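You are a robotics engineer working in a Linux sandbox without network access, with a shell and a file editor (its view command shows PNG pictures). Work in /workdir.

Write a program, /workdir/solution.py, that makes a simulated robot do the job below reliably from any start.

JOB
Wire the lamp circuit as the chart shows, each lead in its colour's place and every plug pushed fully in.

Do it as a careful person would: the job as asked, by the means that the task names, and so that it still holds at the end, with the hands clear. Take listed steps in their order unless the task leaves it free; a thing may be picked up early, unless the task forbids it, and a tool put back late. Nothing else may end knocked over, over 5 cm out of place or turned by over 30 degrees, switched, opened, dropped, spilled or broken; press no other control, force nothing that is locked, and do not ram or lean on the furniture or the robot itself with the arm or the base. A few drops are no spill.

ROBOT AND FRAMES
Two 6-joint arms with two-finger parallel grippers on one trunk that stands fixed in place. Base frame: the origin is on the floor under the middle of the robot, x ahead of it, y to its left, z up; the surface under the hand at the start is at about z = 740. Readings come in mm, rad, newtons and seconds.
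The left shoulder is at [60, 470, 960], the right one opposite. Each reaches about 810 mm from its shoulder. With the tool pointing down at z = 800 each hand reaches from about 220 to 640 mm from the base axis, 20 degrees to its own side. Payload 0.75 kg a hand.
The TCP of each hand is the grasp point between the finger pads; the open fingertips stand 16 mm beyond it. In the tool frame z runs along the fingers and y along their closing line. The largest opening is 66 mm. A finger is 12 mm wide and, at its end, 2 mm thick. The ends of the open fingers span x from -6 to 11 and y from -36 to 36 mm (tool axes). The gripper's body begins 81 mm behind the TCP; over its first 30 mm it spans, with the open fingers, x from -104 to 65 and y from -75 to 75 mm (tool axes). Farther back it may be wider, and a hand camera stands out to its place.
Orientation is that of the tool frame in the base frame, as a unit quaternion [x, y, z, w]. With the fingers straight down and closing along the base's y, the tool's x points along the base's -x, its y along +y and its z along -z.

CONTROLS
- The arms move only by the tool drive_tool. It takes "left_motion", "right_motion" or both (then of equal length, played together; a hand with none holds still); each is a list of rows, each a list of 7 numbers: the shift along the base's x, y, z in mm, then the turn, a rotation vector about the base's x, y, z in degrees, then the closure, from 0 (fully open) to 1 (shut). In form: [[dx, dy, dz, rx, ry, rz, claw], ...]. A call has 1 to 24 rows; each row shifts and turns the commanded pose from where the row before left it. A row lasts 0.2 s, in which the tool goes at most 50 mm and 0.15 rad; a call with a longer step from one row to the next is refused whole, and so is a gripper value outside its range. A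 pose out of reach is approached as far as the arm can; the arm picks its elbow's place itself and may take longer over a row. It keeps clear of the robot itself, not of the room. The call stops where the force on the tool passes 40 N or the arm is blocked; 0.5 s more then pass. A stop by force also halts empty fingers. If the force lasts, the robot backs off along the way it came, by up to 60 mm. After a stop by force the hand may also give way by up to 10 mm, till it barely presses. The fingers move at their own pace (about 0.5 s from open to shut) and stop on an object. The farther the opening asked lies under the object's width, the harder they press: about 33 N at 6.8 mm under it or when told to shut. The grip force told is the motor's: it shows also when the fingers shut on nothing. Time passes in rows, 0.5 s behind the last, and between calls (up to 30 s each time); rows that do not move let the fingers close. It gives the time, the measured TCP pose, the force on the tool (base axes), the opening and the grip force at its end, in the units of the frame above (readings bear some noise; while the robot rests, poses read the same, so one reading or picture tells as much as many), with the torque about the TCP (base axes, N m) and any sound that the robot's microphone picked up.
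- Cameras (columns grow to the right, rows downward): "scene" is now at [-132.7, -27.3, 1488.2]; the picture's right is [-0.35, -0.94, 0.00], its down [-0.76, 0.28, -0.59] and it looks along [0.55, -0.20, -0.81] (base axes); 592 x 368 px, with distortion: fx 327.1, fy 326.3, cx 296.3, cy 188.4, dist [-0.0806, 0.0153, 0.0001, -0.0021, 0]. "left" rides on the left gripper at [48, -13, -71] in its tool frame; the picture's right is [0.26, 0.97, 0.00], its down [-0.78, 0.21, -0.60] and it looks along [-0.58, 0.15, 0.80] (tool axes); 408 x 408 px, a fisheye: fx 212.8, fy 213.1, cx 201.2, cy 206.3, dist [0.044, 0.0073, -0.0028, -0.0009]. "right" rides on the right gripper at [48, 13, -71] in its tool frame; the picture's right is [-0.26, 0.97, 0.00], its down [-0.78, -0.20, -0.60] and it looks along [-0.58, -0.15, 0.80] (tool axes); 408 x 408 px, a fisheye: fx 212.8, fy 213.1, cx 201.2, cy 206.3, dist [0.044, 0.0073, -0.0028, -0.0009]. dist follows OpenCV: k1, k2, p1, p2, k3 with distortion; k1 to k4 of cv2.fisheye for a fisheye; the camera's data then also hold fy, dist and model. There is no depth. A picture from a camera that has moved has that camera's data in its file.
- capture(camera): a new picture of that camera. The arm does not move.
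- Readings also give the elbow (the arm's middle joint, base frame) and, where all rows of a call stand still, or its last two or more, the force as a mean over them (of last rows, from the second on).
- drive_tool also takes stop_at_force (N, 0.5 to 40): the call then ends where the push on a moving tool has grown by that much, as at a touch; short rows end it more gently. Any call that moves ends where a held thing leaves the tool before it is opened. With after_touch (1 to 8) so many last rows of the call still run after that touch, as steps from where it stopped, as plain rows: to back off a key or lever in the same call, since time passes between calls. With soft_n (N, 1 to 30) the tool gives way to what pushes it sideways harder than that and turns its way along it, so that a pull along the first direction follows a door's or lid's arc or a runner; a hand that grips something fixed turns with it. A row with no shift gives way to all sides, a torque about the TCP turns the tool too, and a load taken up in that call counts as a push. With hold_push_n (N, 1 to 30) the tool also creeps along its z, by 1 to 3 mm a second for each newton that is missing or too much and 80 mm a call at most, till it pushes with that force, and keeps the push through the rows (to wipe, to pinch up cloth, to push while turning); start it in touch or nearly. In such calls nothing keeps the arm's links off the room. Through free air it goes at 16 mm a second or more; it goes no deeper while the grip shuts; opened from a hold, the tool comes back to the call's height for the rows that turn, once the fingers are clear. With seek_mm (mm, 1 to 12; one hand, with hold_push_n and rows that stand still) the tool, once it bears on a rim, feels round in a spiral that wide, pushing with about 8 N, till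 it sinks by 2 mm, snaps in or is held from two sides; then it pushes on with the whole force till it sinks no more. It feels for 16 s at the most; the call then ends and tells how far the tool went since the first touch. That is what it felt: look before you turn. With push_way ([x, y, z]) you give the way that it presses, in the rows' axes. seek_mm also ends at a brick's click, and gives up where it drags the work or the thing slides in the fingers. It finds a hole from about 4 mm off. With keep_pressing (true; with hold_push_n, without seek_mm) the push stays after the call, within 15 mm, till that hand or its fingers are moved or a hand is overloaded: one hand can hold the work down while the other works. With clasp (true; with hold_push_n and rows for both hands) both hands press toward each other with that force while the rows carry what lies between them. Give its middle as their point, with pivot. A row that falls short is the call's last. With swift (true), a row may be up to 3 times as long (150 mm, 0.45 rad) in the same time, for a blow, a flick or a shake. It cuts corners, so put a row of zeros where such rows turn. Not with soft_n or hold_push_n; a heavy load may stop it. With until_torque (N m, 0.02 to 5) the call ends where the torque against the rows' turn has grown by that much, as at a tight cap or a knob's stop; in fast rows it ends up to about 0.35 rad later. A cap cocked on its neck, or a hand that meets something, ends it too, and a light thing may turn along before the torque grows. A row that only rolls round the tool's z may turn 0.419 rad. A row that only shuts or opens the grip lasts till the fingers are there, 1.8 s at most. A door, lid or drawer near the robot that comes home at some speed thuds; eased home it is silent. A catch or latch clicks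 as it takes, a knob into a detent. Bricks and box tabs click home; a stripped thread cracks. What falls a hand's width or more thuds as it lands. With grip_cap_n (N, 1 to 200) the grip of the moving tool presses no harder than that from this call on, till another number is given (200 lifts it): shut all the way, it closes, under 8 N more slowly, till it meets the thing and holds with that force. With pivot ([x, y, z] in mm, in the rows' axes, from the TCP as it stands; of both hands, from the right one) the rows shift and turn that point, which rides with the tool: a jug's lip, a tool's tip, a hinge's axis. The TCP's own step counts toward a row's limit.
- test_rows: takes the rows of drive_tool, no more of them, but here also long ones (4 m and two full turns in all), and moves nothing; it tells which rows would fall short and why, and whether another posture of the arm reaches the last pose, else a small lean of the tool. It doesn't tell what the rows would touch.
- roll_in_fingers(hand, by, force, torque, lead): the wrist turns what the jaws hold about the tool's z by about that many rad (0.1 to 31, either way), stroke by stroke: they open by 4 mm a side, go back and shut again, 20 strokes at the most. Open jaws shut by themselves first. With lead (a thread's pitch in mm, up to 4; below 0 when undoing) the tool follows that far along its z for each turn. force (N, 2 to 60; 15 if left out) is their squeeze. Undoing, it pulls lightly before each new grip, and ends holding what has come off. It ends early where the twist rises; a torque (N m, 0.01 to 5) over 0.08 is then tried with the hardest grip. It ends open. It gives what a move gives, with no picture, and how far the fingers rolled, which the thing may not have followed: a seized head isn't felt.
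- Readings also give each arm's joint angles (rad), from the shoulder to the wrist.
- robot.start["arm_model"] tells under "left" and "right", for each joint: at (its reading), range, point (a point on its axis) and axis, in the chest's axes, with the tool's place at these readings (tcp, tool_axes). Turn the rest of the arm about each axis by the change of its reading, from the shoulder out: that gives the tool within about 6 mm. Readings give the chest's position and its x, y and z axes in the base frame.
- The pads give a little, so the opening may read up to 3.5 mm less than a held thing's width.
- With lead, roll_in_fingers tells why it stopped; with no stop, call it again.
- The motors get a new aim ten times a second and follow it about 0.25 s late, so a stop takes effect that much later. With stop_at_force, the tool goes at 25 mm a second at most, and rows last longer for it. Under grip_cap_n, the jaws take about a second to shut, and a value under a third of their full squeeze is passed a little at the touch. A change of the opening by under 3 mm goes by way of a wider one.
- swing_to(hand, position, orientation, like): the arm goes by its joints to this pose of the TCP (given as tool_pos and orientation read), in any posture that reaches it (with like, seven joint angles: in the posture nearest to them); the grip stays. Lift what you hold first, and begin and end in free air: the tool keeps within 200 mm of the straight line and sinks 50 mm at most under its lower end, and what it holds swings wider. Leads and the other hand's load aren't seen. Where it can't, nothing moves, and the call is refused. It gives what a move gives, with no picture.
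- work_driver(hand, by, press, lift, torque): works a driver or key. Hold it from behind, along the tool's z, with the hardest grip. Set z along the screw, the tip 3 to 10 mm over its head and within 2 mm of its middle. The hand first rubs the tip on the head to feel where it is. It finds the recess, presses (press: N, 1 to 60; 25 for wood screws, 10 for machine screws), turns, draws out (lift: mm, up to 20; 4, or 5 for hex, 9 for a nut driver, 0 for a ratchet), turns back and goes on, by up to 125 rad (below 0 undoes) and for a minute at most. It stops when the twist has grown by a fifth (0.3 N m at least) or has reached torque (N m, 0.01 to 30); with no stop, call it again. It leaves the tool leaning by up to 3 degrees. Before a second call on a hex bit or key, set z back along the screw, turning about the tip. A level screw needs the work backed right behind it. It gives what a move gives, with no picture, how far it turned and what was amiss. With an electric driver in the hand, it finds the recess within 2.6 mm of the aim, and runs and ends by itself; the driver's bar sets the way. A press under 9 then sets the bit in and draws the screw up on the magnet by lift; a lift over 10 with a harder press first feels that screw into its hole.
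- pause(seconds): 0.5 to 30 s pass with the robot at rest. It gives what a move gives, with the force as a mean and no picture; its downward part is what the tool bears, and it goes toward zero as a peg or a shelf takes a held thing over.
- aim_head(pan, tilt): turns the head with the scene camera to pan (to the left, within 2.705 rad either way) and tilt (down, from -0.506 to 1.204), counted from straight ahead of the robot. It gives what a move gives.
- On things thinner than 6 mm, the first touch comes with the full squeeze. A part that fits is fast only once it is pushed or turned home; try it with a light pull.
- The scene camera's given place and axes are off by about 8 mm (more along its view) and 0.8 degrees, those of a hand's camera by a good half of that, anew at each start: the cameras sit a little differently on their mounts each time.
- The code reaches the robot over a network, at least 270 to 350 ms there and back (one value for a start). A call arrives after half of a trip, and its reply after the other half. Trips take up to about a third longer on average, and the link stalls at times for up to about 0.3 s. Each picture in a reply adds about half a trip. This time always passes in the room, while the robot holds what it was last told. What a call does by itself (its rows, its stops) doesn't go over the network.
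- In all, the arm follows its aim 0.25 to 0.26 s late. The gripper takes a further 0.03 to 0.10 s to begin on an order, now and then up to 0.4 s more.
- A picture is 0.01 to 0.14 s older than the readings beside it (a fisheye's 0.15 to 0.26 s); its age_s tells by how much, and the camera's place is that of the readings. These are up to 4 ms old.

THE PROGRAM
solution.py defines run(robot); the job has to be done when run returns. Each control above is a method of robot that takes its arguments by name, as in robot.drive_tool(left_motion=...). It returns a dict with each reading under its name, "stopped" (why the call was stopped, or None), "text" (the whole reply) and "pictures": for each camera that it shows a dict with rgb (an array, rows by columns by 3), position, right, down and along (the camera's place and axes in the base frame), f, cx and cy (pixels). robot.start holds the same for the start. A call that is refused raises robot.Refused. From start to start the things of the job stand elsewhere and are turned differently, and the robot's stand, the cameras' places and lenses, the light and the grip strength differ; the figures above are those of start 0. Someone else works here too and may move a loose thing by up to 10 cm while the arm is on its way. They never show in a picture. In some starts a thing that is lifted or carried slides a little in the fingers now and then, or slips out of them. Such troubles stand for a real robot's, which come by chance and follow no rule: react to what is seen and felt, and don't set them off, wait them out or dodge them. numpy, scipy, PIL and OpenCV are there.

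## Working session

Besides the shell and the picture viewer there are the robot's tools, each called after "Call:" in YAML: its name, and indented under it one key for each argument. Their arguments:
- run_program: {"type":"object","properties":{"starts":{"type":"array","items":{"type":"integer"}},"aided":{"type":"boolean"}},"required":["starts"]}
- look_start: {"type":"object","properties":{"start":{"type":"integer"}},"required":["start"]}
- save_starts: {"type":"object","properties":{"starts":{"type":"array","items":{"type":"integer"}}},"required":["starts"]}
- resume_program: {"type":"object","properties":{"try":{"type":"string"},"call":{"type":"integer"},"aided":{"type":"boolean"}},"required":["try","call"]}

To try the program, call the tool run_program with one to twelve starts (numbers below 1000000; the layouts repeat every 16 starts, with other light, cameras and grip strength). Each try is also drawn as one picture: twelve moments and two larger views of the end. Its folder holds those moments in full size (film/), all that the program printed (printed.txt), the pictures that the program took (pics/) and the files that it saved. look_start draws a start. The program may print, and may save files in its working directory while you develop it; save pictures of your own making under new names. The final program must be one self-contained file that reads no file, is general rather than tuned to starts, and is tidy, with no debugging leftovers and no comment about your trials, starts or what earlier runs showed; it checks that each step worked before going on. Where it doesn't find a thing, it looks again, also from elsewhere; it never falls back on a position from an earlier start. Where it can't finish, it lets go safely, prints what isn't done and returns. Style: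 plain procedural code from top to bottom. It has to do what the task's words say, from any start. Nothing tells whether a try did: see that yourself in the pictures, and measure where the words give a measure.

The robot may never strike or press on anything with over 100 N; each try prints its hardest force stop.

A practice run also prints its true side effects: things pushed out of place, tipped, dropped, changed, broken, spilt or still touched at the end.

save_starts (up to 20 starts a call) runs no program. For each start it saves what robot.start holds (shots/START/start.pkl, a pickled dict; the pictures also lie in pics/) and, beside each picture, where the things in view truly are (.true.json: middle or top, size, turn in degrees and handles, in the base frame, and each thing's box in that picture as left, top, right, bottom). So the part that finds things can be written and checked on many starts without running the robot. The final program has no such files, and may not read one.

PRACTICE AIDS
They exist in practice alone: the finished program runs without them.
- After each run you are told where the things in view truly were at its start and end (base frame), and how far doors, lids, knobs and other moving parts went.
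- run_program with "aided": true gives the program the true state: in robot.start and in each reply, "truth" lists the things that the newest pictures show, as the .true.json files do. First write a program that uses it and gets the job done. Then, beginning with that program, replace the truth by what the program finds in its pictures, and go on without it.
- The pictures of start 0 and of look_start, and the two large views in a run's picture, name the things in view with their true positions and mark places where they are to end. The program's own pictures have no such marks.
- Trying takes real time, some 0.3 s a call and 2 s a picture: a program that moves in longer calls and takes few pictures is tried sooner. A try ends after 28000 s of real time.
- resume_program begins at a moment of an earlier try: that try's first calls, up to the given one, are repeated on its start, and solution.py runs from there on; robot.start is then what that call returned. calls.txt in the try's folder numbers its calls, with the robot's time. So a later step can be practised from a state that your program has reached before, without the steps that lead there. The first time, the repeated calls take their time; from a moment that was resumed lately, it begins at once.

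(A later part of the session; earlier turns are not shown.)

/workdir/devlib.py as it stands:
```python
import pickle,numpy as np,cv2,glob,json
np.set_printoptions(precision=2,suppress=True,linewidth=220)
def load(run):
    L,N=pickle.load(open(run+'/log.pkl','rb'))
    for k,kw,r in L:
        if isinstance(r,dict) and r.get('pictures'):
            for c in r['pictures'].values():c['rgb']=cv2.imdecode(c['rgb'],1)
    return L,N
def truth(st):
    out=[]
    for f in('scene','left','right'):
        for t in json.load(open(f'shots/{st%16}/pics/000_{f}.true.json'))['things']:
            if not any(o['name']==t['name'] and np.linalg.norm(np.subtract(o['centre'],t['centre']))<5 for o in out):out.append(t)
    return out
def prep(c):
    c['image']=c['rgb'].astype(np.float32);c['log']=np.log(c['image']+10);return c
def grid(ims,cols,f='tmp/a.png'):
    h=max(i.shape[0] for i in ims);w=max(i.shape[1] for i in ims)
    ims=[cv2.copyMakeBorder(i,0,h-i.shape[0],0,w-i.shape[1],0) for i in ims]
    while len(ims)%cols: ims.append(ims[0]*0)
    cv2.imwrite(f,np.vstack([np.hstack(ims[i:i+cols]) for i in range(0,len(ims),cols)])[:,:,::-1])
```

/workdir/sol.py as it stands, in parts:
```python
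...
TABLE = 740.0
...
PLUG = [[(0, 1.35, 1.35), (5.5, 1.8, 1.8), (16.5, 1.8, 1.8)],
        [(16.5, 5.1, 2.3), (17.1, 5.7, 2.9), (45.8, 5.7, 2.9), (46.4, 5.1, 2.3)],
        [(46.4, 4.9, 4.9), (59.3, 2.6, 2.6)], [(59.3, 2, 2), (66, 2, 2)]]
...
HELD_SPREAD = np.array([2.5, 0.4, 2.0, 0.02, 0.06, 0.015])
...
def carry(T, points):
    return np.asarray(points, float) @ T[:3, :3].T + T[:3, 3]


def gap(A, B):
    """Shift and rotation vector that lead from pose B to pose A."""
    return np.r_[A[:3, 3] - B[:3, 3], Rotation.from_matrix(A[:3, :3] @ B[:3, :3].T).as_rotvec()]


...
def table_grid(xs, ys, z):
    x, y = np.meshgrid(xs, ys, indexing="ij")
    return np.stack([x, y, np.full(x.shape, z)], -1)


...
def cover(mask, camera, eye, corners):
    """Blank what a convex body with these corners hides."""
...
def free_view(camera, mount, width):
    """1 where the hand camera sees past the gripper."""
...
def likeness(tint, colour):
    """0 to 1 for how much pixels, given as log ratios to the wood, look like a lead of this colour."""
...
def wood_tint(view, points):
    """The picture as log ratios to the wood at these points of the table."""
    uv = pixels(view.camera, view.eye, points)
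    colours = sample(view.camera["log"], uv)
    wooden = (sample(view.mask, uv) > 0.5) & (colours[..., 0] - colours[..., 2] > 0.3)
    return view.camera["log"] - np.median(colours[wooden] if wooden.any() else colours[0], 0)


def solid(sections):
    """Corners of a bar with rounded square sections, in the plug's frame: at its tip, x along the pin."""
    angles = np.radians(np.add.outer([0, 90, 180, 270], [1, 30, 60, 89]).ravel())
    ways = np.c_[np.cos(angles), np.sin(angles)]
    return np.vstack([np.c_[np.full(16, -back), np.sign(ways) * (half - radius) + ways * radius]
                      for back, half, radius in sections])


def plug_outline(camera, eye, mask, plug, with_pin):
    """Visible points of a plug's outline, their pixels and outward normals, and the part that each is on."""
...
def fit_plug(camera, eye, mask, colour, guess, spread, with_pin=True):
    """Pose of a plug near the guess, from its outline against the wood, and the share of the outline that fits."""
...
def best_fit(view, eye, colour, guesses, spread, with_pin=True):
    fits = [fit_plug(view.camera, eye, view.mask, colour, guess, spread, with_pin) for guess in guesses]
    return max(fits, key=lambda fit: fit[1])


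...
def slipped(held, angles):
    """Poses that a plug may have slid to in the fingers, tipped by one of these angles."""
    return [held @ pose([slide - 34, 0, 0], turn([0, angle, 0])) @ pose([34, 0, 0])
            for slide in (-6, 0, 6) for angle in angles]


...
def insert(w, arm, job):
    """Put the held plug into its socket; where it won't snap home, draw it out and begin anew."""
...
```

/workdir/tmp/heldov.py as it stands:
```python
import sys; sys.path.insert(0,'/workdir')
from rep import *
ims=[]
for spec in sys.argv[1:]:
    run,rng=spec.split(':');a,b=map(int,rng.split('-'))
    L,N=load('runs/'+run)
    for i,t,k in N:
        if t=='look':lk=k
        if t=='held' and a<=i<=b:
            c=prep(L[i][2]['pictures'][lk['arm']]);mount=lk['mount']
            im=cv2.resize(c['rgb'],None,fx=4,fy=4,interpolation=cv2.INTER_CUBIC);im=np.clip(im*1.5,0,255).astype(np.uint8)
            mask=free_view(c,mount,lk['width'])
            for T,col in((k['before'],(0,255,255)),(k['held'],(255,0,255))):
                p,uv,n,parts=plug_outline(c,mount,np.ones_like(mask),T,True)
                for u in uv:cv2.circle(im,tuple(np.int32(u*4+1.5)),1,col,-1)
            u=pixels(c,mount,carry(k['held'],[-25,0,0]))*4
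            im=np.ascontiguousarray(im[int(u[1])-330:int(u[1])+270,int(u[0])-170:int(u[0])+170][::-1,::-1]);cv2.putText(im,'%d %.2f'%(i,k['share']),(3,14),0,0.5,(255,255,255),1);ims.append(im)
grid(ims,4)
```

View /workdir/tmp/a.png

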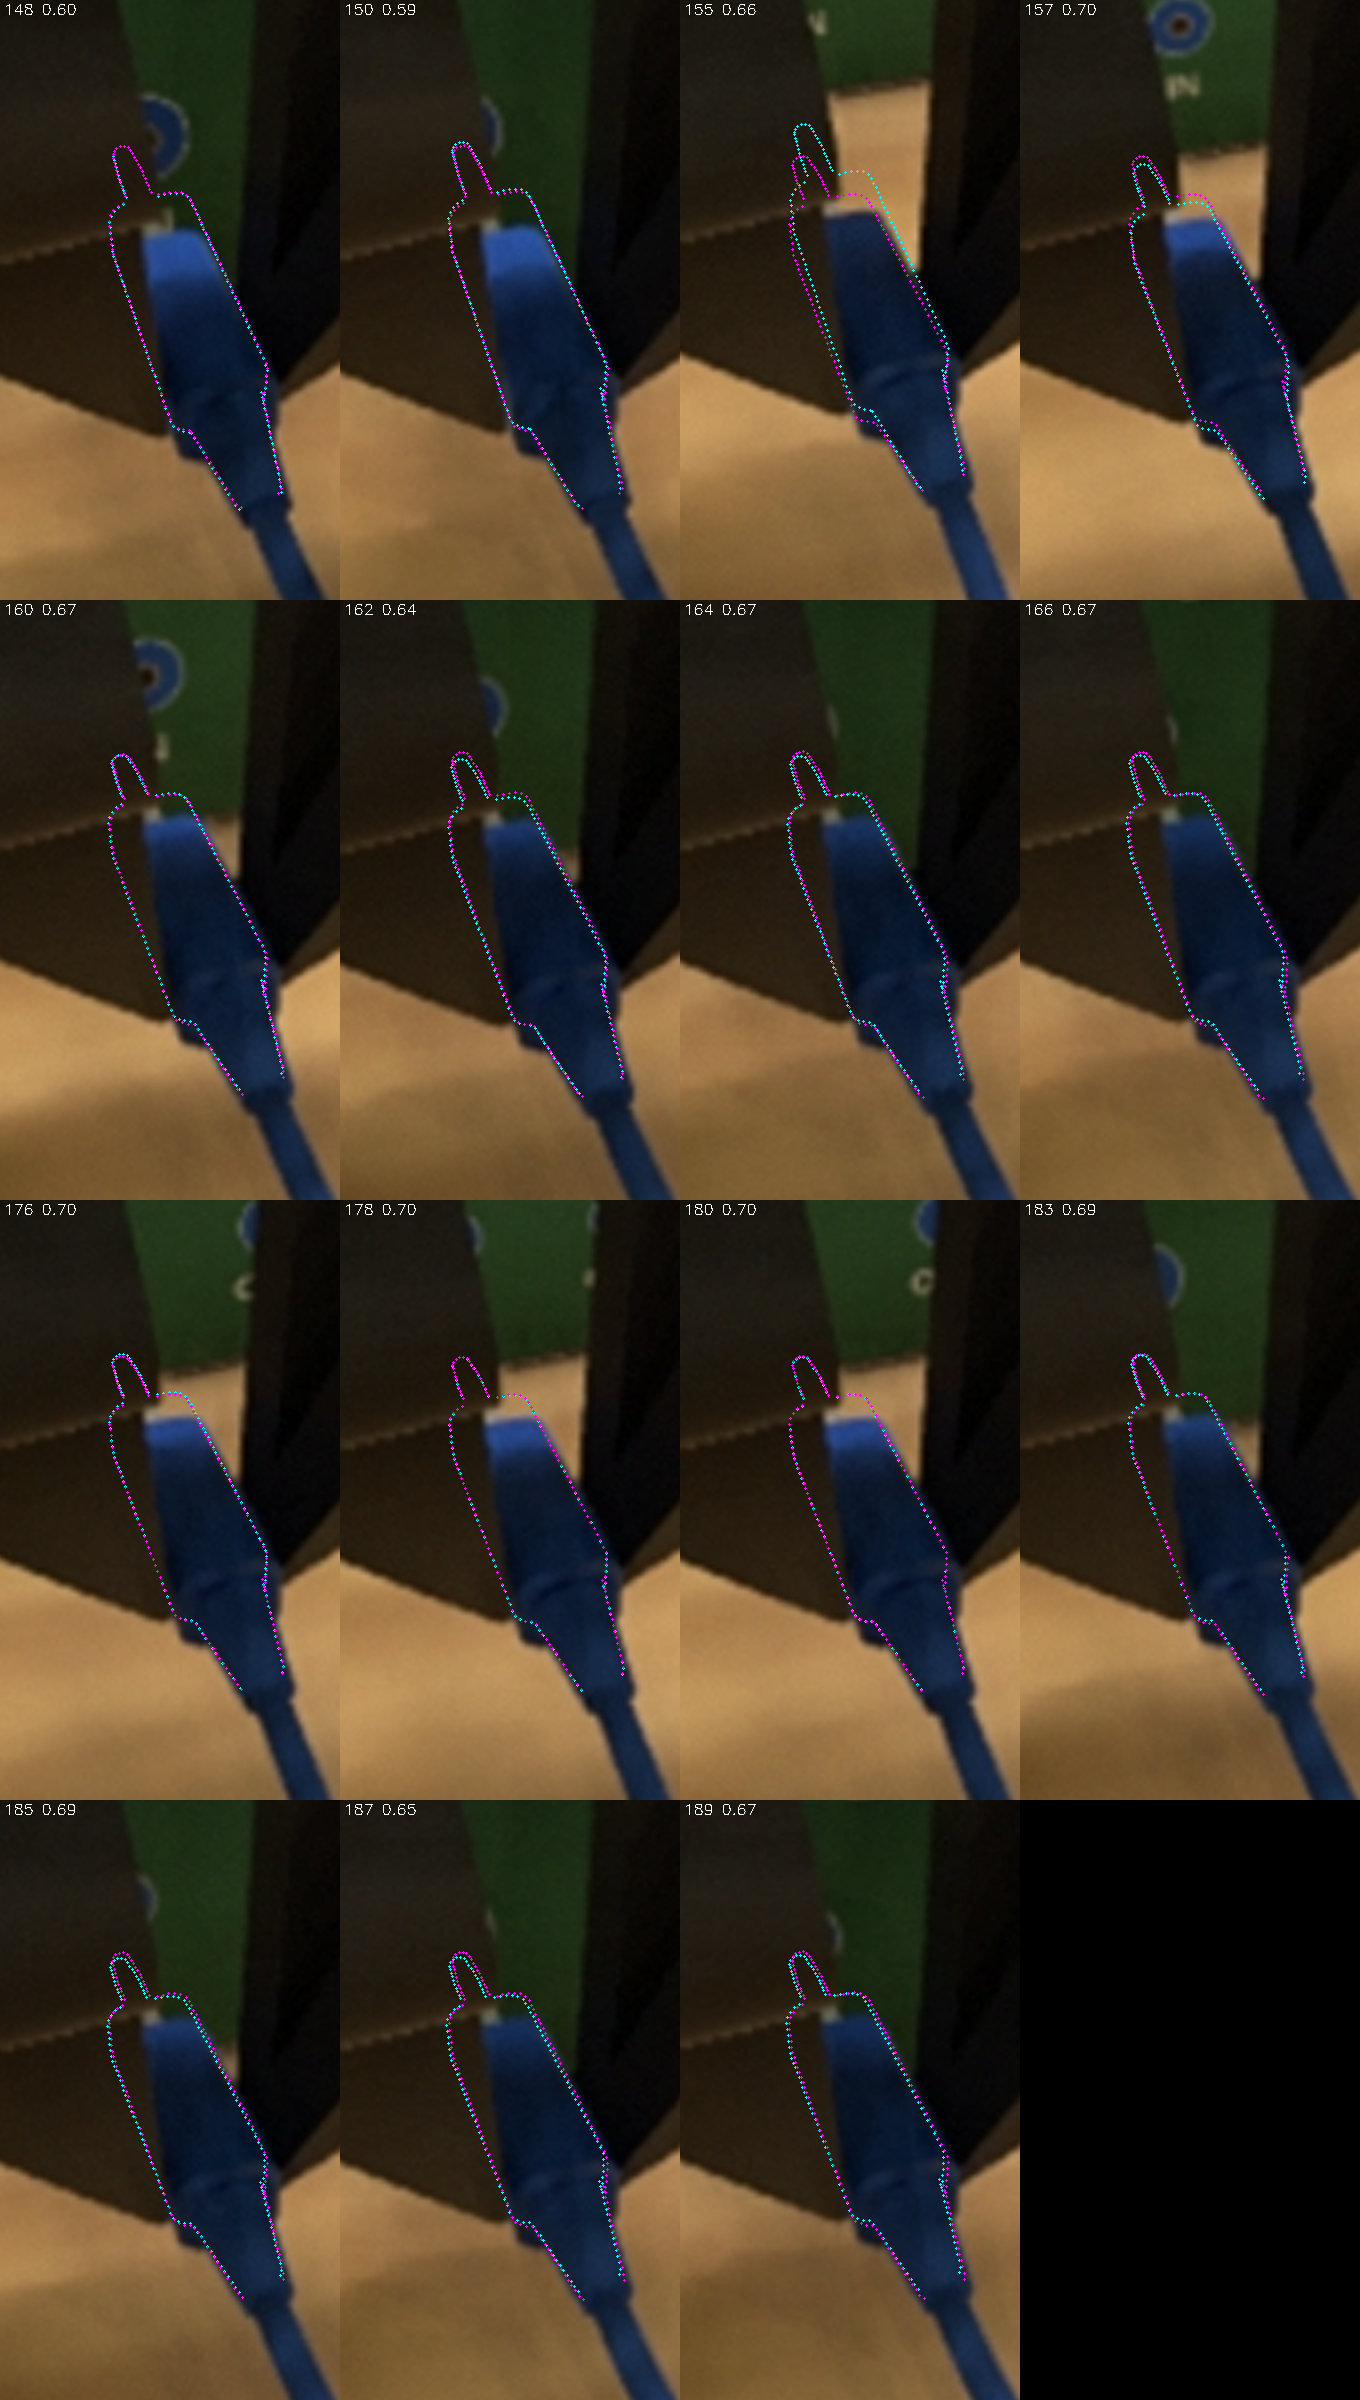

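```bash
cd /workdir; python3 tmp/heldov.py 027_start172:140-146 027_start172:370-376;  python3 rep.py 027_start172 5 | cut -c1-130 | head -40
```

```text
== 5 362 blue (3, 0) False [423.0, -92.7, 746.0, 10.0]
 aim right ((25, np.float64(35.0)), None)
  look 364 [(3, 1)] [469.7, -73.6] 
 hover [418.3, -97.7, 743.2, 12.0] [0.0, 0.0, 0.0010000000474974513, 0.0]
 way right (25, np.float64(35.0)) None
 down [-1.5, 2.8, -2.3] [-0.6, 0.1, -0.7] [-3.5, -5.1, 3.5]
 down [-1.2, 2.3, -2.1] [-0.6, 0.2, -0.7] [-3.4, -4.5, 3.0]
  look 367 [(3, 0), (3, 1)] [470.3, -73.6] 
 fit 0.84 [418.6, -97.9, 743.5, 12.1] [0.0010000000474974513, 0.0, 0.0010000000474974513, 0.0]
 down [-0.9, -0.0, -0.3] [-0.6, 0.2, -0.8] [-3.7, -4.1, 2.6]
 down [-0.9, 0.8, 1.3] [-0.6, 0.2, -0.8] [-6.8, -4.8, 5.8]
 down [0.7, 2.7, 1.3] [0.0, 0.0, 0.0] [-8.4, -7.2, 7.5]
 shut 10.9 [-25.9, 0.0, 25.2]
  look 373 [(3, 0)] [470.4, -73.6] 
 held 0.70 [0.2, -1.1, 0.2] [-0.2, 0.2, -0.6]
  stage 373 {'askew': 0.62, 'step': 8.0, 'seen': True}
 run 50 [-5.3, -3.0, -4.4] [-5.1, -6.4, 2.4] 
 run 35 [2.1, 0.6, -0.1] [-4.6, -6.9, 1.4] 
  look 376 [(3, 0)] [470.5, -73.5] 
 held 0.65 [-0.1, 0.2, -1.0] [0.1, 1.1, 0.2]
 run 24 [-0.6, 0.4, 0.9] [-2.9, -3.7, 1.6] 
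  look 378 [(3, 0)] [470.4, -73.6] 
 held 0.72 [-0.1, 0.1, 0.4] [0.1, -0.2, 0.2]
 run 14 [-1.4, -1.8, -1.7] [-4.8, -4.7, 2.5] 
  look 380 [] [470.4, -73.6] 
 held 0.67 [-0.0, 0.2, 0.5] [0.0, -0.6, 0.3]
 run 8 [-1.9, 0.3, -1.8] [-4.8, -6.0, 2.7] 
  look 382 [(3, 0)] [470.4, -73.6] 
 held 0.68 [-0.1, 0.2, 0.5] [0.1, -0.5, 0.3]
 run 3 [0.1, -2.5, -1.2] [-5.8, -6.1, 1.3] 
 run -2 [-0.4, -0.4, -1.8] [-5.4, -5.9, 2.4] [-0.4, 0.1, -0.7]
 push d5.5 f0.9 [3.9, 0.4, 0.4] [-0.9, -0.8, 0.2] 
 push d8.6 f2.8 [7.1, 0.3, 0.7] [-2.8, -0.9, 1.4] 
 push d13.4 f3.0 [11.7, 0.1, 0.5] [-3.1, 2.9, -2.6] 
 push d14.9 f7.2 [13.3, 0.1, 0.7] [-7.2, -1.3, 0.3] 
 push d18.0 f8.5 [16.3, 1.5, 0.5] [-8.5, 0.2, -2.6] 
 push d21.6 f10.3 [19.9, 2.0, 0.6] [-10.3, 0.2, -2.6] 
  poke 391 {'at': [-0.5, -1.46], 'went_in': np.True_}
  result 393 {'result': 'in'}
 survey 396 [6.8, 0.6, -6.1, -3.3, -0.8, -0.6, 0.8, 6.2]
```

View /workdir/tmp/a.png

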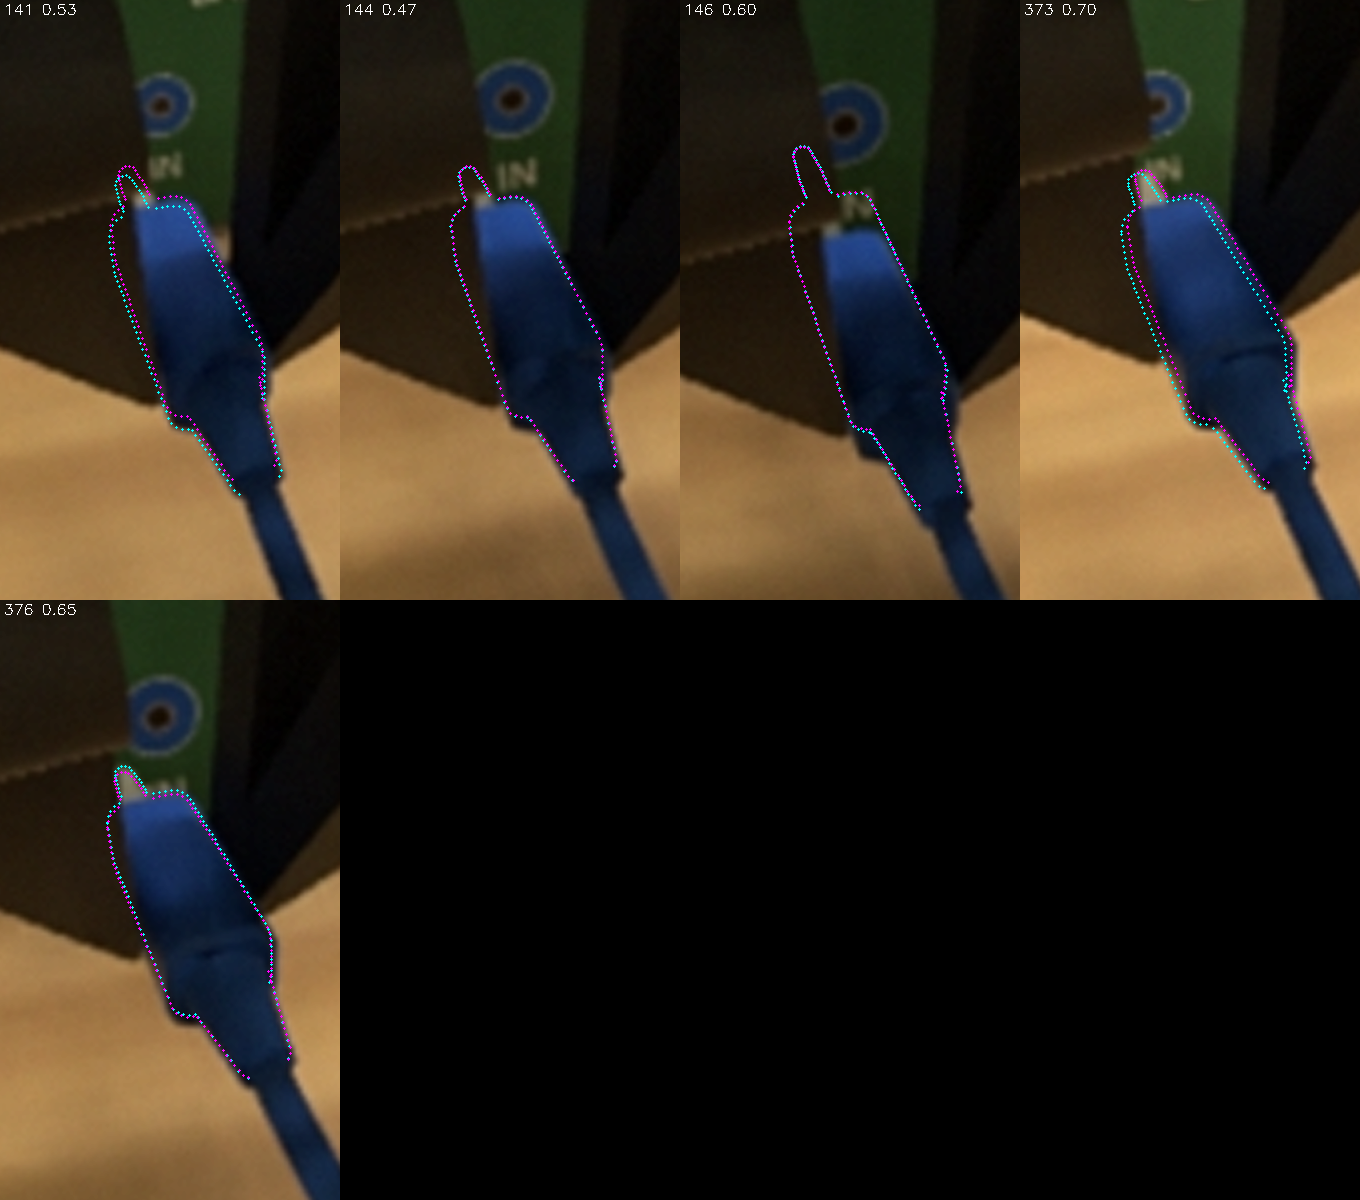

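```bash
cd /workdir; cat > tmp/rival2.py <<'E'
import sys; sys.path.insert(0,'/workdir')
from rep import *
import os
from multiprocessing import Pool
def one(run):
    out=[]
    try:L,N=load('runs/'+run)
    except Exception: return out
    taken=None;col=None
    for j,(i,t,k) in enumerate(N):
        if t=='look':lk=k
        if t=='shut':taken=k['held']
        if t=='regrip':taken=None
        if t=='held':
            ret=N[j+1][2] if N[j+1][1]=='retaken' else None
            if taken is not None and (k['share']<0.6 or ret):
                c=prep(L[i][2]['pictures'][lk['arm']]);mount=lk['mount']
                view=SimpleNamespace(camera=c,mask=free_view(c,mount,lk['width']))
                rival,rs=best_fit(view,mount,k['colour'],slipped(taken,(-0.75,-0.5)),HELD_SPREAD)
                d=gap(np.linalg.inv(taken)@rival,np.eye(4))
                d0=gap(np.linalg.inv(taken)@k['held'],np.eye(4))
                out.append((run,i,k['colour'],k['share'],d0[4]*57.3,rs,d[4]*57.3,ret and (ret['share'],ret['off'][4])))
            if ret is not None:
                taken=None
    return out
if __name__=='__main__':
    runs=[r for r in sorted(os.listdir('runs')) if r[:3] in sys.argv[1:]]
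    with Pool(2) as p: rows=sum(p.map(one,runs),[])
    pickle.dump(rows,open('tmp/rival2.pkl','wb'))
    print(len(rows))
    for r in rows:
        if r[5]>r[3]+0.03 or r[7]: print(r[0],r[1],r[2],'share %.2f ang %.0f rival %.2f ang %.0f'%r[3:7],r[7] and np.round(r[7],2))
E
time python3 tmp/rival2.py 023 024 025 026 027
```

```text
391
025_start145 135 blue share 0.46 ang -1 rival 0.56 ang -20 None
025_start148 115 blue share 0.72 ang -6 rival 0.44 ang -26 [ 0.75 -8.2 ]
025_start150 49 red share 0.85 ang -6 rival 0.43 ang -22 [ 0.87 -7.13]
025_start154 176 blue share 0.56 ang -6 rival 0.30 ang -37 [ 0.62 -8.62]
026_start149 117 blue share 0.56 ang -3 rival 0.61 ang -28 None
026_start149 119 blue share 0.57 ang -7 rival 0.66 ang -26 [  0.66 -25.41]
026_start152 252 yellow share 0.40 ang 1 rival 0.67 ang -43 None
026_start152 254 yellow share 0.43 ang 3 rival 0.62 ang -30 None
026_start152 257 yellow share 0.39 ang 1 rival 0.52 ang -33 None
026_start152 261 yellow share 0.45 ang 1 rival 0.49 ang -33 None
026_start152 263 yellow share 0.41 ang -0 rival 0.52 ang -33 None
026_start160 231 black share 0.64 ang -8 rival 0.39 ang -23 [ 0.66 -8.66]
026_start163 209 yellow share 0.46 ang -5 rival 0.54 ang -26 None
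026_start163 211 yellow share 0.47 ang -4 rival 0.60 ang -26 None
026_start163 216 yellow share 0.40 ang -1 rival 0.57 ang -24 None
026_start163 218 yellow share 0.57 ang -7 rival 0.53 ang -28 [  0.6  -11.74]
026_start169 264 blue share 0.69 ang -6 rival 0.51 ang -23 [ 0.74 -6.68]
027_start167 179 yellow share 0.56 ang -1 rival 0.61 ang -23 None
027_start170 222 red share 0.67 ang -8 rival 0.47 ang -21 [ 0.71 -9.39]
027_start172 141 blue share 0.53 ang -0 rival 0.60 ang -20 None
027_start172 144 blue share 0.47 ang -0 rival 0.58 ang -21 [  0.65 -11.63]
027_start173 312 yellow share 0.33 ang -3 rival 0.51 ang -29 [  0.51 -29.14]
027_start176 247 black share 0.64 ang -8 rival 0.43 ang -24 [ 0.71 -9.17]
real	1m11.928s
user	2m5.584s
sys	0m4.749s
```

```bash
cd /workdir; python3 tmp/heldov.py 026_start149:113-126 026_start163:209-222 
```

```text
(no output)
```

View /workdir/tmp/a.png

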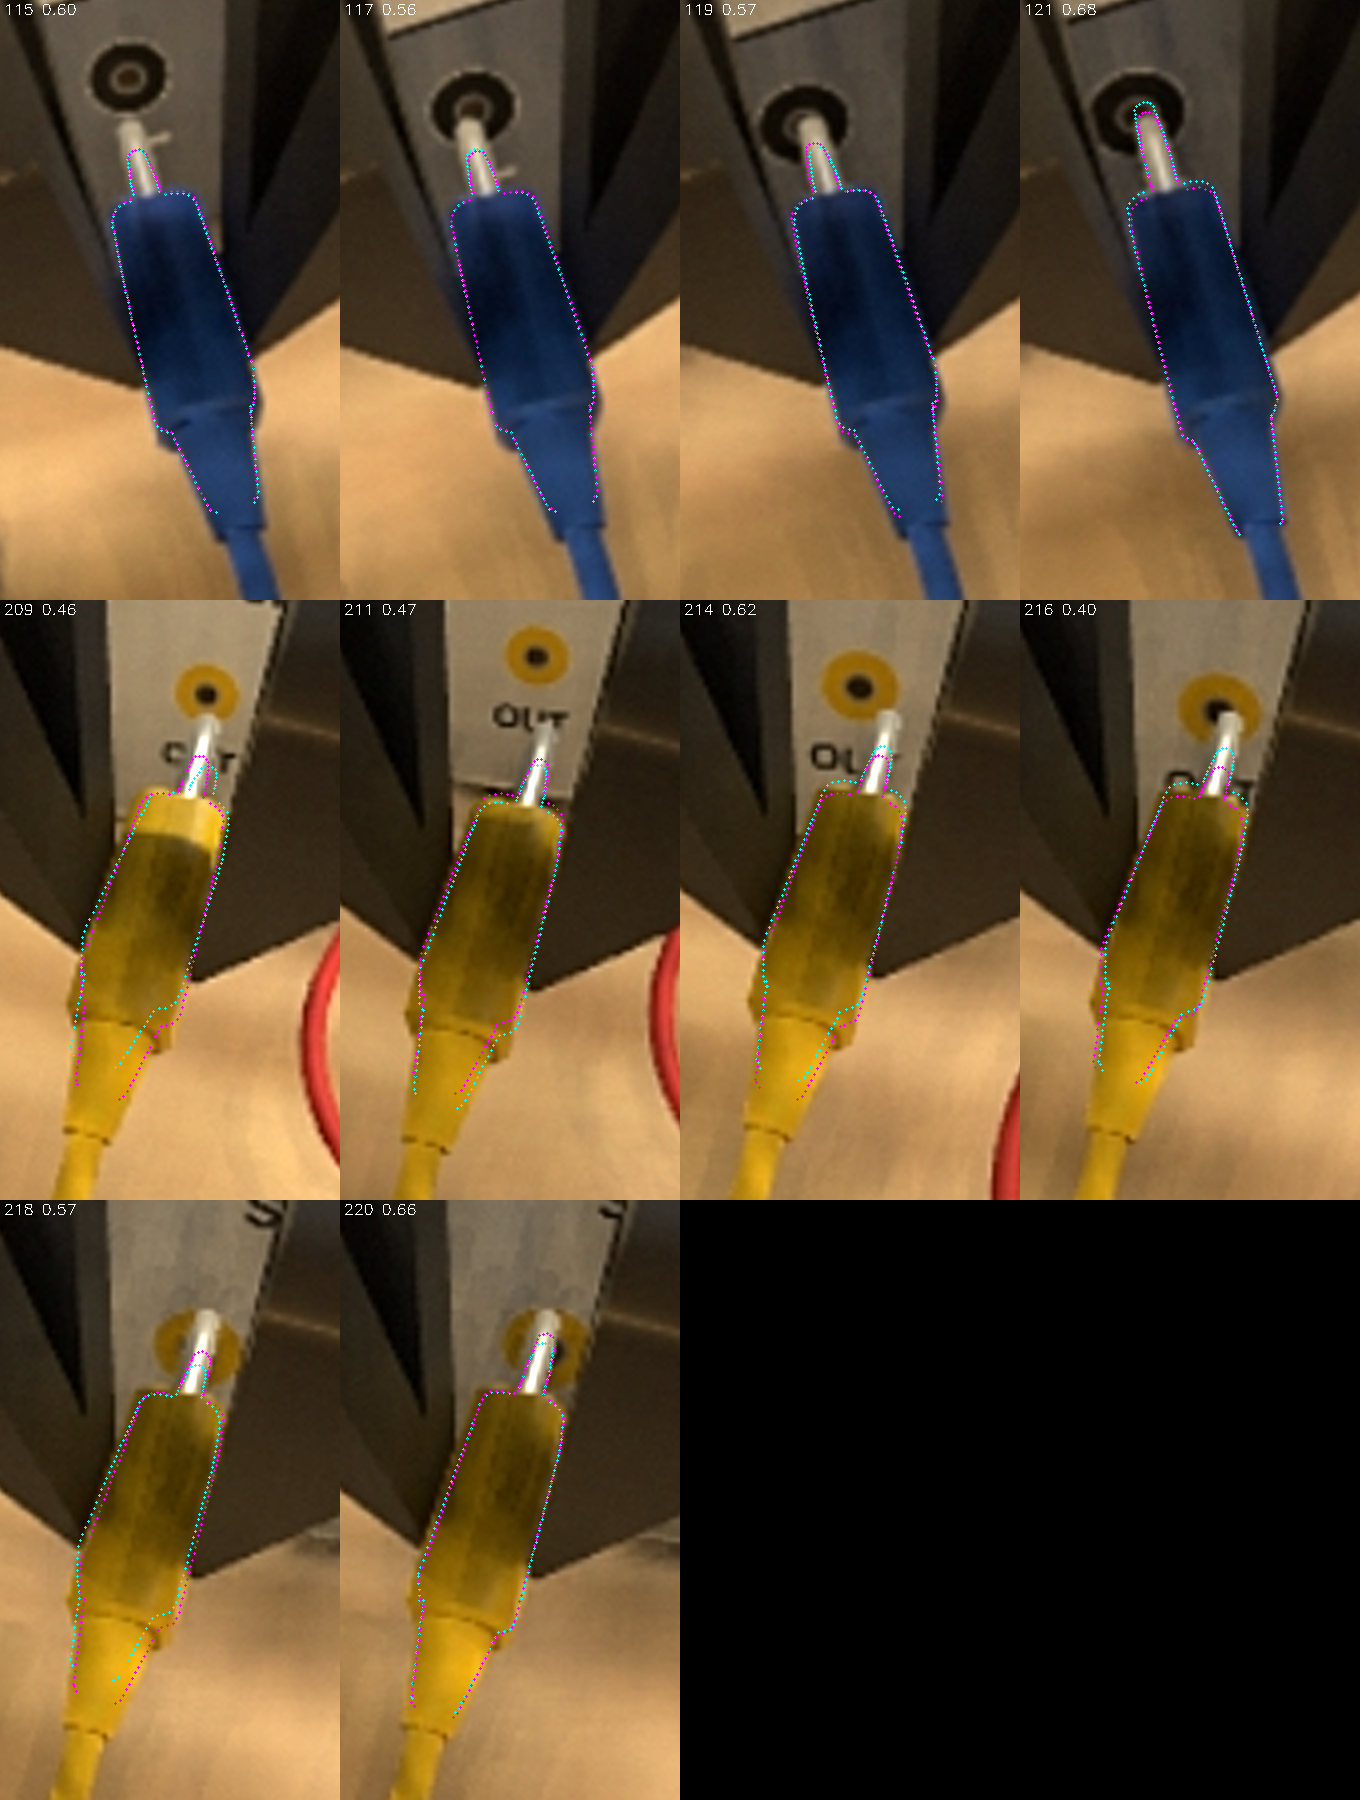

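```bash
cd /workdir; sed -n '/^def cover/,/^def /p;/^def free_view/,/^def /p;/^def picture/,/^def /p;/^def trace_edges/,/^def /p;/^def sample/,/^def /p' parts/b_see.py parts/c_ring.py; cat > tmp/rival3.py <<'E'
import sys; sys.path.insert(0,'/workdir')
from rep import *
rows=pickle.load(open('tmp/rival2.pkl','rb'))
sel=[r for r in rows if r[5]>r[3]-0.03 or r[7]]
data=[]
cache={}
for r in sel:
    run,i0=r[:2]
    if run not in cache: cache={run:load('runs/'+run)}
    L,N=cache[run]
    for i,t,k in N:
        if t=='look':lk=k
        if t=='shut':taken=k['held']
        if t=='held' and i==i0:
            c=prep(L[i][2]['pictures'][lk['arm']]);mount=lk['mount']
            data.append(dict(run=run,i=i,colour=k['colour'],camera=c,mount=mount,mask=free_view(c,mount,lk['width']),taken=taken,held=k['held'],tool=lk['tool']))
pickle.dump(data,open('tmp/rival3.pkl','wb'));print(len(data))
E
python3 tmp/rival3.py
```

```text
def sample(image, uv):
    uv = uv.astype(np.float32)
    return cv2.remap(image, uv[..., 0], uv[..., 1], cv2.INTER_LINEAR)


def picture(w, name):
def picture(w, name):
    camera = dict(w.robot.capture(camera=name)["pictures"][name])
    camera["image"] = camera["rgb"].astype(np.float32)
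    camera["log"] = np.log(camera["image"] + 10)
    return camera


def table_grid(xs, ys, z):
def trace_edges(image, uv, normals, reach, least):
    """The steepest rise of the image along each normal, and whether it is a clear one."""
    along = np.arange(-reach - 2, reach + 2.01, 0.25)
    profile = sample(image, uv[:, None] + along[None, :, None] * normals[:, None])
    slope = gaussian_filter1d(profile, 3, axis=1, order=1) * 4
    i, j = np.arange(len(uv)), slope[:, 8:-8].argmax(1) + 8
    a, b, c = slope[i, j - 1], slope[i, j], slope[i, j + 1]
    clear = (b >= a) & (b >= c) & (b > least)
    shift = along[j] + 0.125 * (a - c) / np.minimum(a - 2 * b + c, -1e-6)
    return uv + normals * (shift * clear)[:, None], clear


def robust(e):
def cover(mask, camera, eye, corners):
    """Blank what a convex body with these corners hides."""
    corners = np.asarray(corners, float)
    lines = corners[:, None, None] + np.linspace(0, 1, 7)[:, None] * (corners[None] - corners[:, None])[:, :, None]
    for line in pixels(camera, eye, lines):
        hull = cv2.convexHull(np.round(line.reshape(-1, 2) * 8).astype(np.int32))
        cv2.fillConvexPoly(mask, hull, 0, shift=3)


def free_view(camera, mount, width):
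def free_view(camera, mount, width):
    """1 where the hand camera sees past the gripper."""
    rows, columns = camera["image"].shape[:2]
    mask = np.zeros((rows, columns), np.uint8)
    cv2.circle(mask, (int(camera["cx"]), int(camera["cy"])), 232, 1, -1)
    for side in (1, -1):
        for depths, bulge in (((0, 45), 0), ((45, 70), 45), ((70, 95), 60)):
            corners = [finger_point(width, side, d, front, outer) + np.array([0, side, 0]) * bulge * outer * (d > 45)
                       for d in depths for front in (True, False) for outer in (True, False)]
            cover(mask, camera, mount, corners)
    mask[rows - 25:] = 0
    return cv2.erode(mask, np.ones((5, 5), np.uint8), borderValue=0).astype(np.float32)


# Sockets, and the estimate of the arms' errors and the boxes' places

def socket_pose(state, socket):
37
```

```bash
cd /workdir; cat > tmp/rival4.py <<'E'
import sys; sys.path.insert(0,'/workdir')
from rep import *
from multiprocessing import Pool
data=pickle.load(open('tmp/rival3.pkl','rb'))
def area(view,mount,colour,T,tint):
    m=np.ones_like(view.mask)
    for s in PLUG[1:]:cover(m,view.camera,mount,carry(T,solid(s)[::2]))
    return ((1-m)*view.mask*(2*likeness(tint,colour)-1)).sum()
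def one(d):
    view=SimpleNamespace(camera=d['camera'],mask=d['mask'],eye=d['tool']@d['mount'])
    x,y=view.eye[:2,3]
    tint=wood_tint(view,table_grid(np.arange(x-100,x+60,4),np.arange(y-100,y+100,4),TABLE))
    out=[]
    for a,g in [(0,d['taken'])]+[(a,g) for a in (0,-0.15,-0.3,-0.45,-0.6,-0.75) for g in slipped(d['taken'],(a,))]:
        T,s=fit_plug(view.camera,d['mount'],view.mask,d['colour'],g,HELD_SPREAD)
        n=len(plug_outline(view.camera,d['mount'],view.mask,T,True)[0])
        out.append((gap(np.linalg.inv(d['taken'])@T,np.eye(4))[4]*57.3,s,s*n,area(view,d['mount'],d['colour'],T,tint),T))
    return out
if __name__=='__main__':
    with Pool(2) as p:res=p.map(one,data)
    pickle.dump(res,open('tmp/rival4.pkl','wb'))
    for d,o in zip(data,res):
        print(d['run'],d['i'],d['colour'],'steady a%.0f s%.2f n%.0f A%.0f'%o[0][:4],*['| a%.0f s%.2f n%.0f A%.0f'%max(o,key=lambda r:r[k])[:4] for k in (1,2,3)])
E
time python3 tmp/rival4.py
```

```text
025_start145 135 blue steady a-1 s0.46 n38 A1459 | a-17 s0.59 n58 A1282 | a-17 s0.59 n58 A1282 | a-4 s0.51 n44 A1463
025_start145 200 yellow steady a-2 s0.59 n38 A1626 | a-7 s0.72 n57 A1453 | a-15 s0.63 n58 A1399 | a-7 s0.59 n42 A1645
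025_start148 115 blue steady a-6 s0.72 n67 A1559 | a-7 s0.76 n73 A1567 | a-7 s0.76 n73 A1567 | a-7 s0.76 n73 A1567
025_start150 49 red steady a-6 s0.85 n92 A2042 | a-8 s0.88 n96 A2054 | a-8 s0.88 n96 A2054 | a-8 s0.88 n96 A2054
025_start150 137 blue steady a-1 s0.41 n37 A1808 | a-14 s0.50 n55 A1653 | a-17 s0.49 n56 A1611 | a-4 s0.42 n39 A1838
025_start152 346 yellow steady a-2 s0.39 n28 A1511 | a-5 s0.51 n37 A1477 | a-5 s0.51 n37 A1477 | a-6 s0.45 n35 A1567
025_start153 134 blue steady a1 s0.43 n27 A1114 | a0 s0.56 n37 A1103 | a-34 s0.44 n51 A938 | a-1 s0.44 n29 A1123
025_start153 140 blue steady a-0 s0.48 n31 A1188 | a-2 s0.51 n36 A1189 | a-21 s0.48 n48 A1043 | a-3 s0.50 n35 A1190
025_start154 174 blue steady a-5 s0.58 n55 A1829 | a-7 s0.61 n60 A1840 | a-21 s0.56 n65 A1680 | a-10 s0.61 n62 A1857
025_start154 176 blue steady a-6 s0.56 n55 A1859 | a-9 s0.60 n60 A1874 | a-9 s0.60 n61 A1874 | a-9 s0.60 n60 A1874
025_start155 148 blue steady a1 s0.48 n28 A1221 | a-18 s0.57 n34 A1216 | a-19 s0.56 n34 A1204 | a1 s0.48 n28 A1221
025_start155 166 blue steady a2 s0.51 n29 A1239 | a-4 s0.57 n29 A1195 | a-12 s0.56 n32 A1194 | a2 s0.46 n26 A1240
026_start149 117 blue steady a-3 s0.56 n48 A1631 | a-21 s0.67 n73 A1669 | a-21 s0.67 n73 A1669 | a-21 s0.67 n73 A1669
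026_start149 119 blue steady a-7 s0.57 n54 A1643 | a-24 s0.62 n73 A1654 | a-35 s0.58 n73 A1530 | a-12 s0.62 n62 A1670
026_start152 252 yellow steady a1 s0.40 n24 A914 | a-43 s0.67 n74 A1632 | a-43 s0.67 n74 A1632 | a-43 s0.67 n74 A1632
026_start152 254 yellow steady a3 s0.43 n24 A950 | a-23 s0.63 n60 A1541 | a-38 s0.59 n64 A1648 | a-38 s0.59 n64 A1648
026_start152 257 yellow steady a1 s0.39 n23 A933 | a-24 s0.54 n53 A1505 | a-35 s0.52 n56 A1685 | a-35 s0.52 n56 A1685
026_start152 261 yellow steady a1 s0.45 n24 A898 | a-21 s0.52 n51 A1529 | a-46 s0.49 n56 A1611 | a-38 s0.42 n46 A1619
026_start152 263 yellow steady a-0 s0.41 n23 A919 | a-38 s0.54 n60 A1651 | a-38 s0.54 n60 A1651 | a-32 s0.48 n51 A1662
026_start152 337 yellow steady a-3 s0.50 n39 A1631 | a-5 s0.57 n46 A1650 | a-41 s0.34 n46 A1111 | a-5 s0.57 n46 A1650
026_start153 133 blue steady a-1 s0.55 n42 A1276 | a-1 s0.59 n42 A1273 | a-21 s0.52 n57 A1113 | a-3 s0.51 n38 A1283
026_start160 231 black steady a-8 s0.64 n65 A1885 | a-9 s0.67 n68 A1882 | a-15 s0.64 n70 A1851 | a-8 s0.64 n65 A1885
026_start163 209 yellow steady a-5 s0.46 n36 A1481 | a-13 s0.56 n53 A1519 | a-24 s0.55 n58 A1535 | a-26 s0.46 n53 A1629
026_start163 211 yellow steady a-4 s0.47 n36 A1443 | a-4 s0.59 n50 A1581 | a-44 s0.50 n64 A1680 | a-34 s0.44 n53 A1696
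026_start163 216 yellow steady a-1 s0.40 n28 A1420 | a-9 s0.61 n54 A1587 | a-40 s0.53 n65 A1586 | a-26 s0.42 n48 A1698
026_start163 218 yellow steady a-7 s0.57 n47 A1577 | a-13 s0.59 n55 A1623 | a-27 s0.52 n61 A1720 | a-27 s0.52 n61 A1720
026_start166 412 yellow steady a2 s0.40 n23 A1170 | a2 s0.53 n29 A1146 | a-29 s0.36 n35 A890 | a-0 s0.44 n27 A1180
026_start169 264 blue steady a-6 s0.69 n68 A1869 | a-7 s0.74 n73 A1867 | a-7 s0.73 n73 A1875 | a-7 s0.73 n73 A1875
027_start167 179 yellow steady a-1 s0.56 n43 A1529 | a-23 s0.64 n73 A1429 | a-23 s0.64 n73 A1429 | a-3 s0.55 n46 A1570
027_start167 278 yellow steady a-1 s0.52 n31 A1478 | a2 s0.62 n34 A1359 | a-14 s0.45 n37 A1361 | a-3 s0.57 n36 A1500
027_start170 222 red steady a-8 s0.67 n76 A2273 | a-10 s0.70 n80 A2279 | a-10 s0.70 n80 A2281 | a-9 s0.69 n79 A2283
027_start172 141 blue steady a-0 s0.53 n24 A1063 | a-18 s0.65 n34 A1020 | a-18 s0.65 n34 A1020 | a-3 s0.50 n23 A1071
027_start172 144 blue steady a-0 s0.47 n21 A1068 | a-2 s0.65 n32 A1064 | a-2 s0.65 n32 A1064 | a-4 s0.35 n17 A1076
027_start172 322 yellow steady a1 s0.52 n41 A1648 | a-3 s0.68 n53 A1606 | a-15 s0.57 n65 A1534 | a-5 s0.61 n55 A1706
027_start173 312 yellow steady a-3 s0.33 n31 A1249 | a-25 s0.52 n69 A1716 | a-25 s0.52 n69 A1716 | a-25 s0.52 n69 A1716
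027_start176 247 black steady a-8 s0.64 n59 A1752 | a-9 s0.72 n68 A1764 | a-9 s0.72 n68 A1764 | a-10 s0.70 n65 A1772
027_start177 80 red steady a-3 s0.59 n55 A1639 | a-10 s0.67 n68 A1662 | a-38 s0.56 n70 A1651 | a-22 s0.53 n63 A1663
real	0m20.456s
user	0m36.409s
sys	0m0.788s
```

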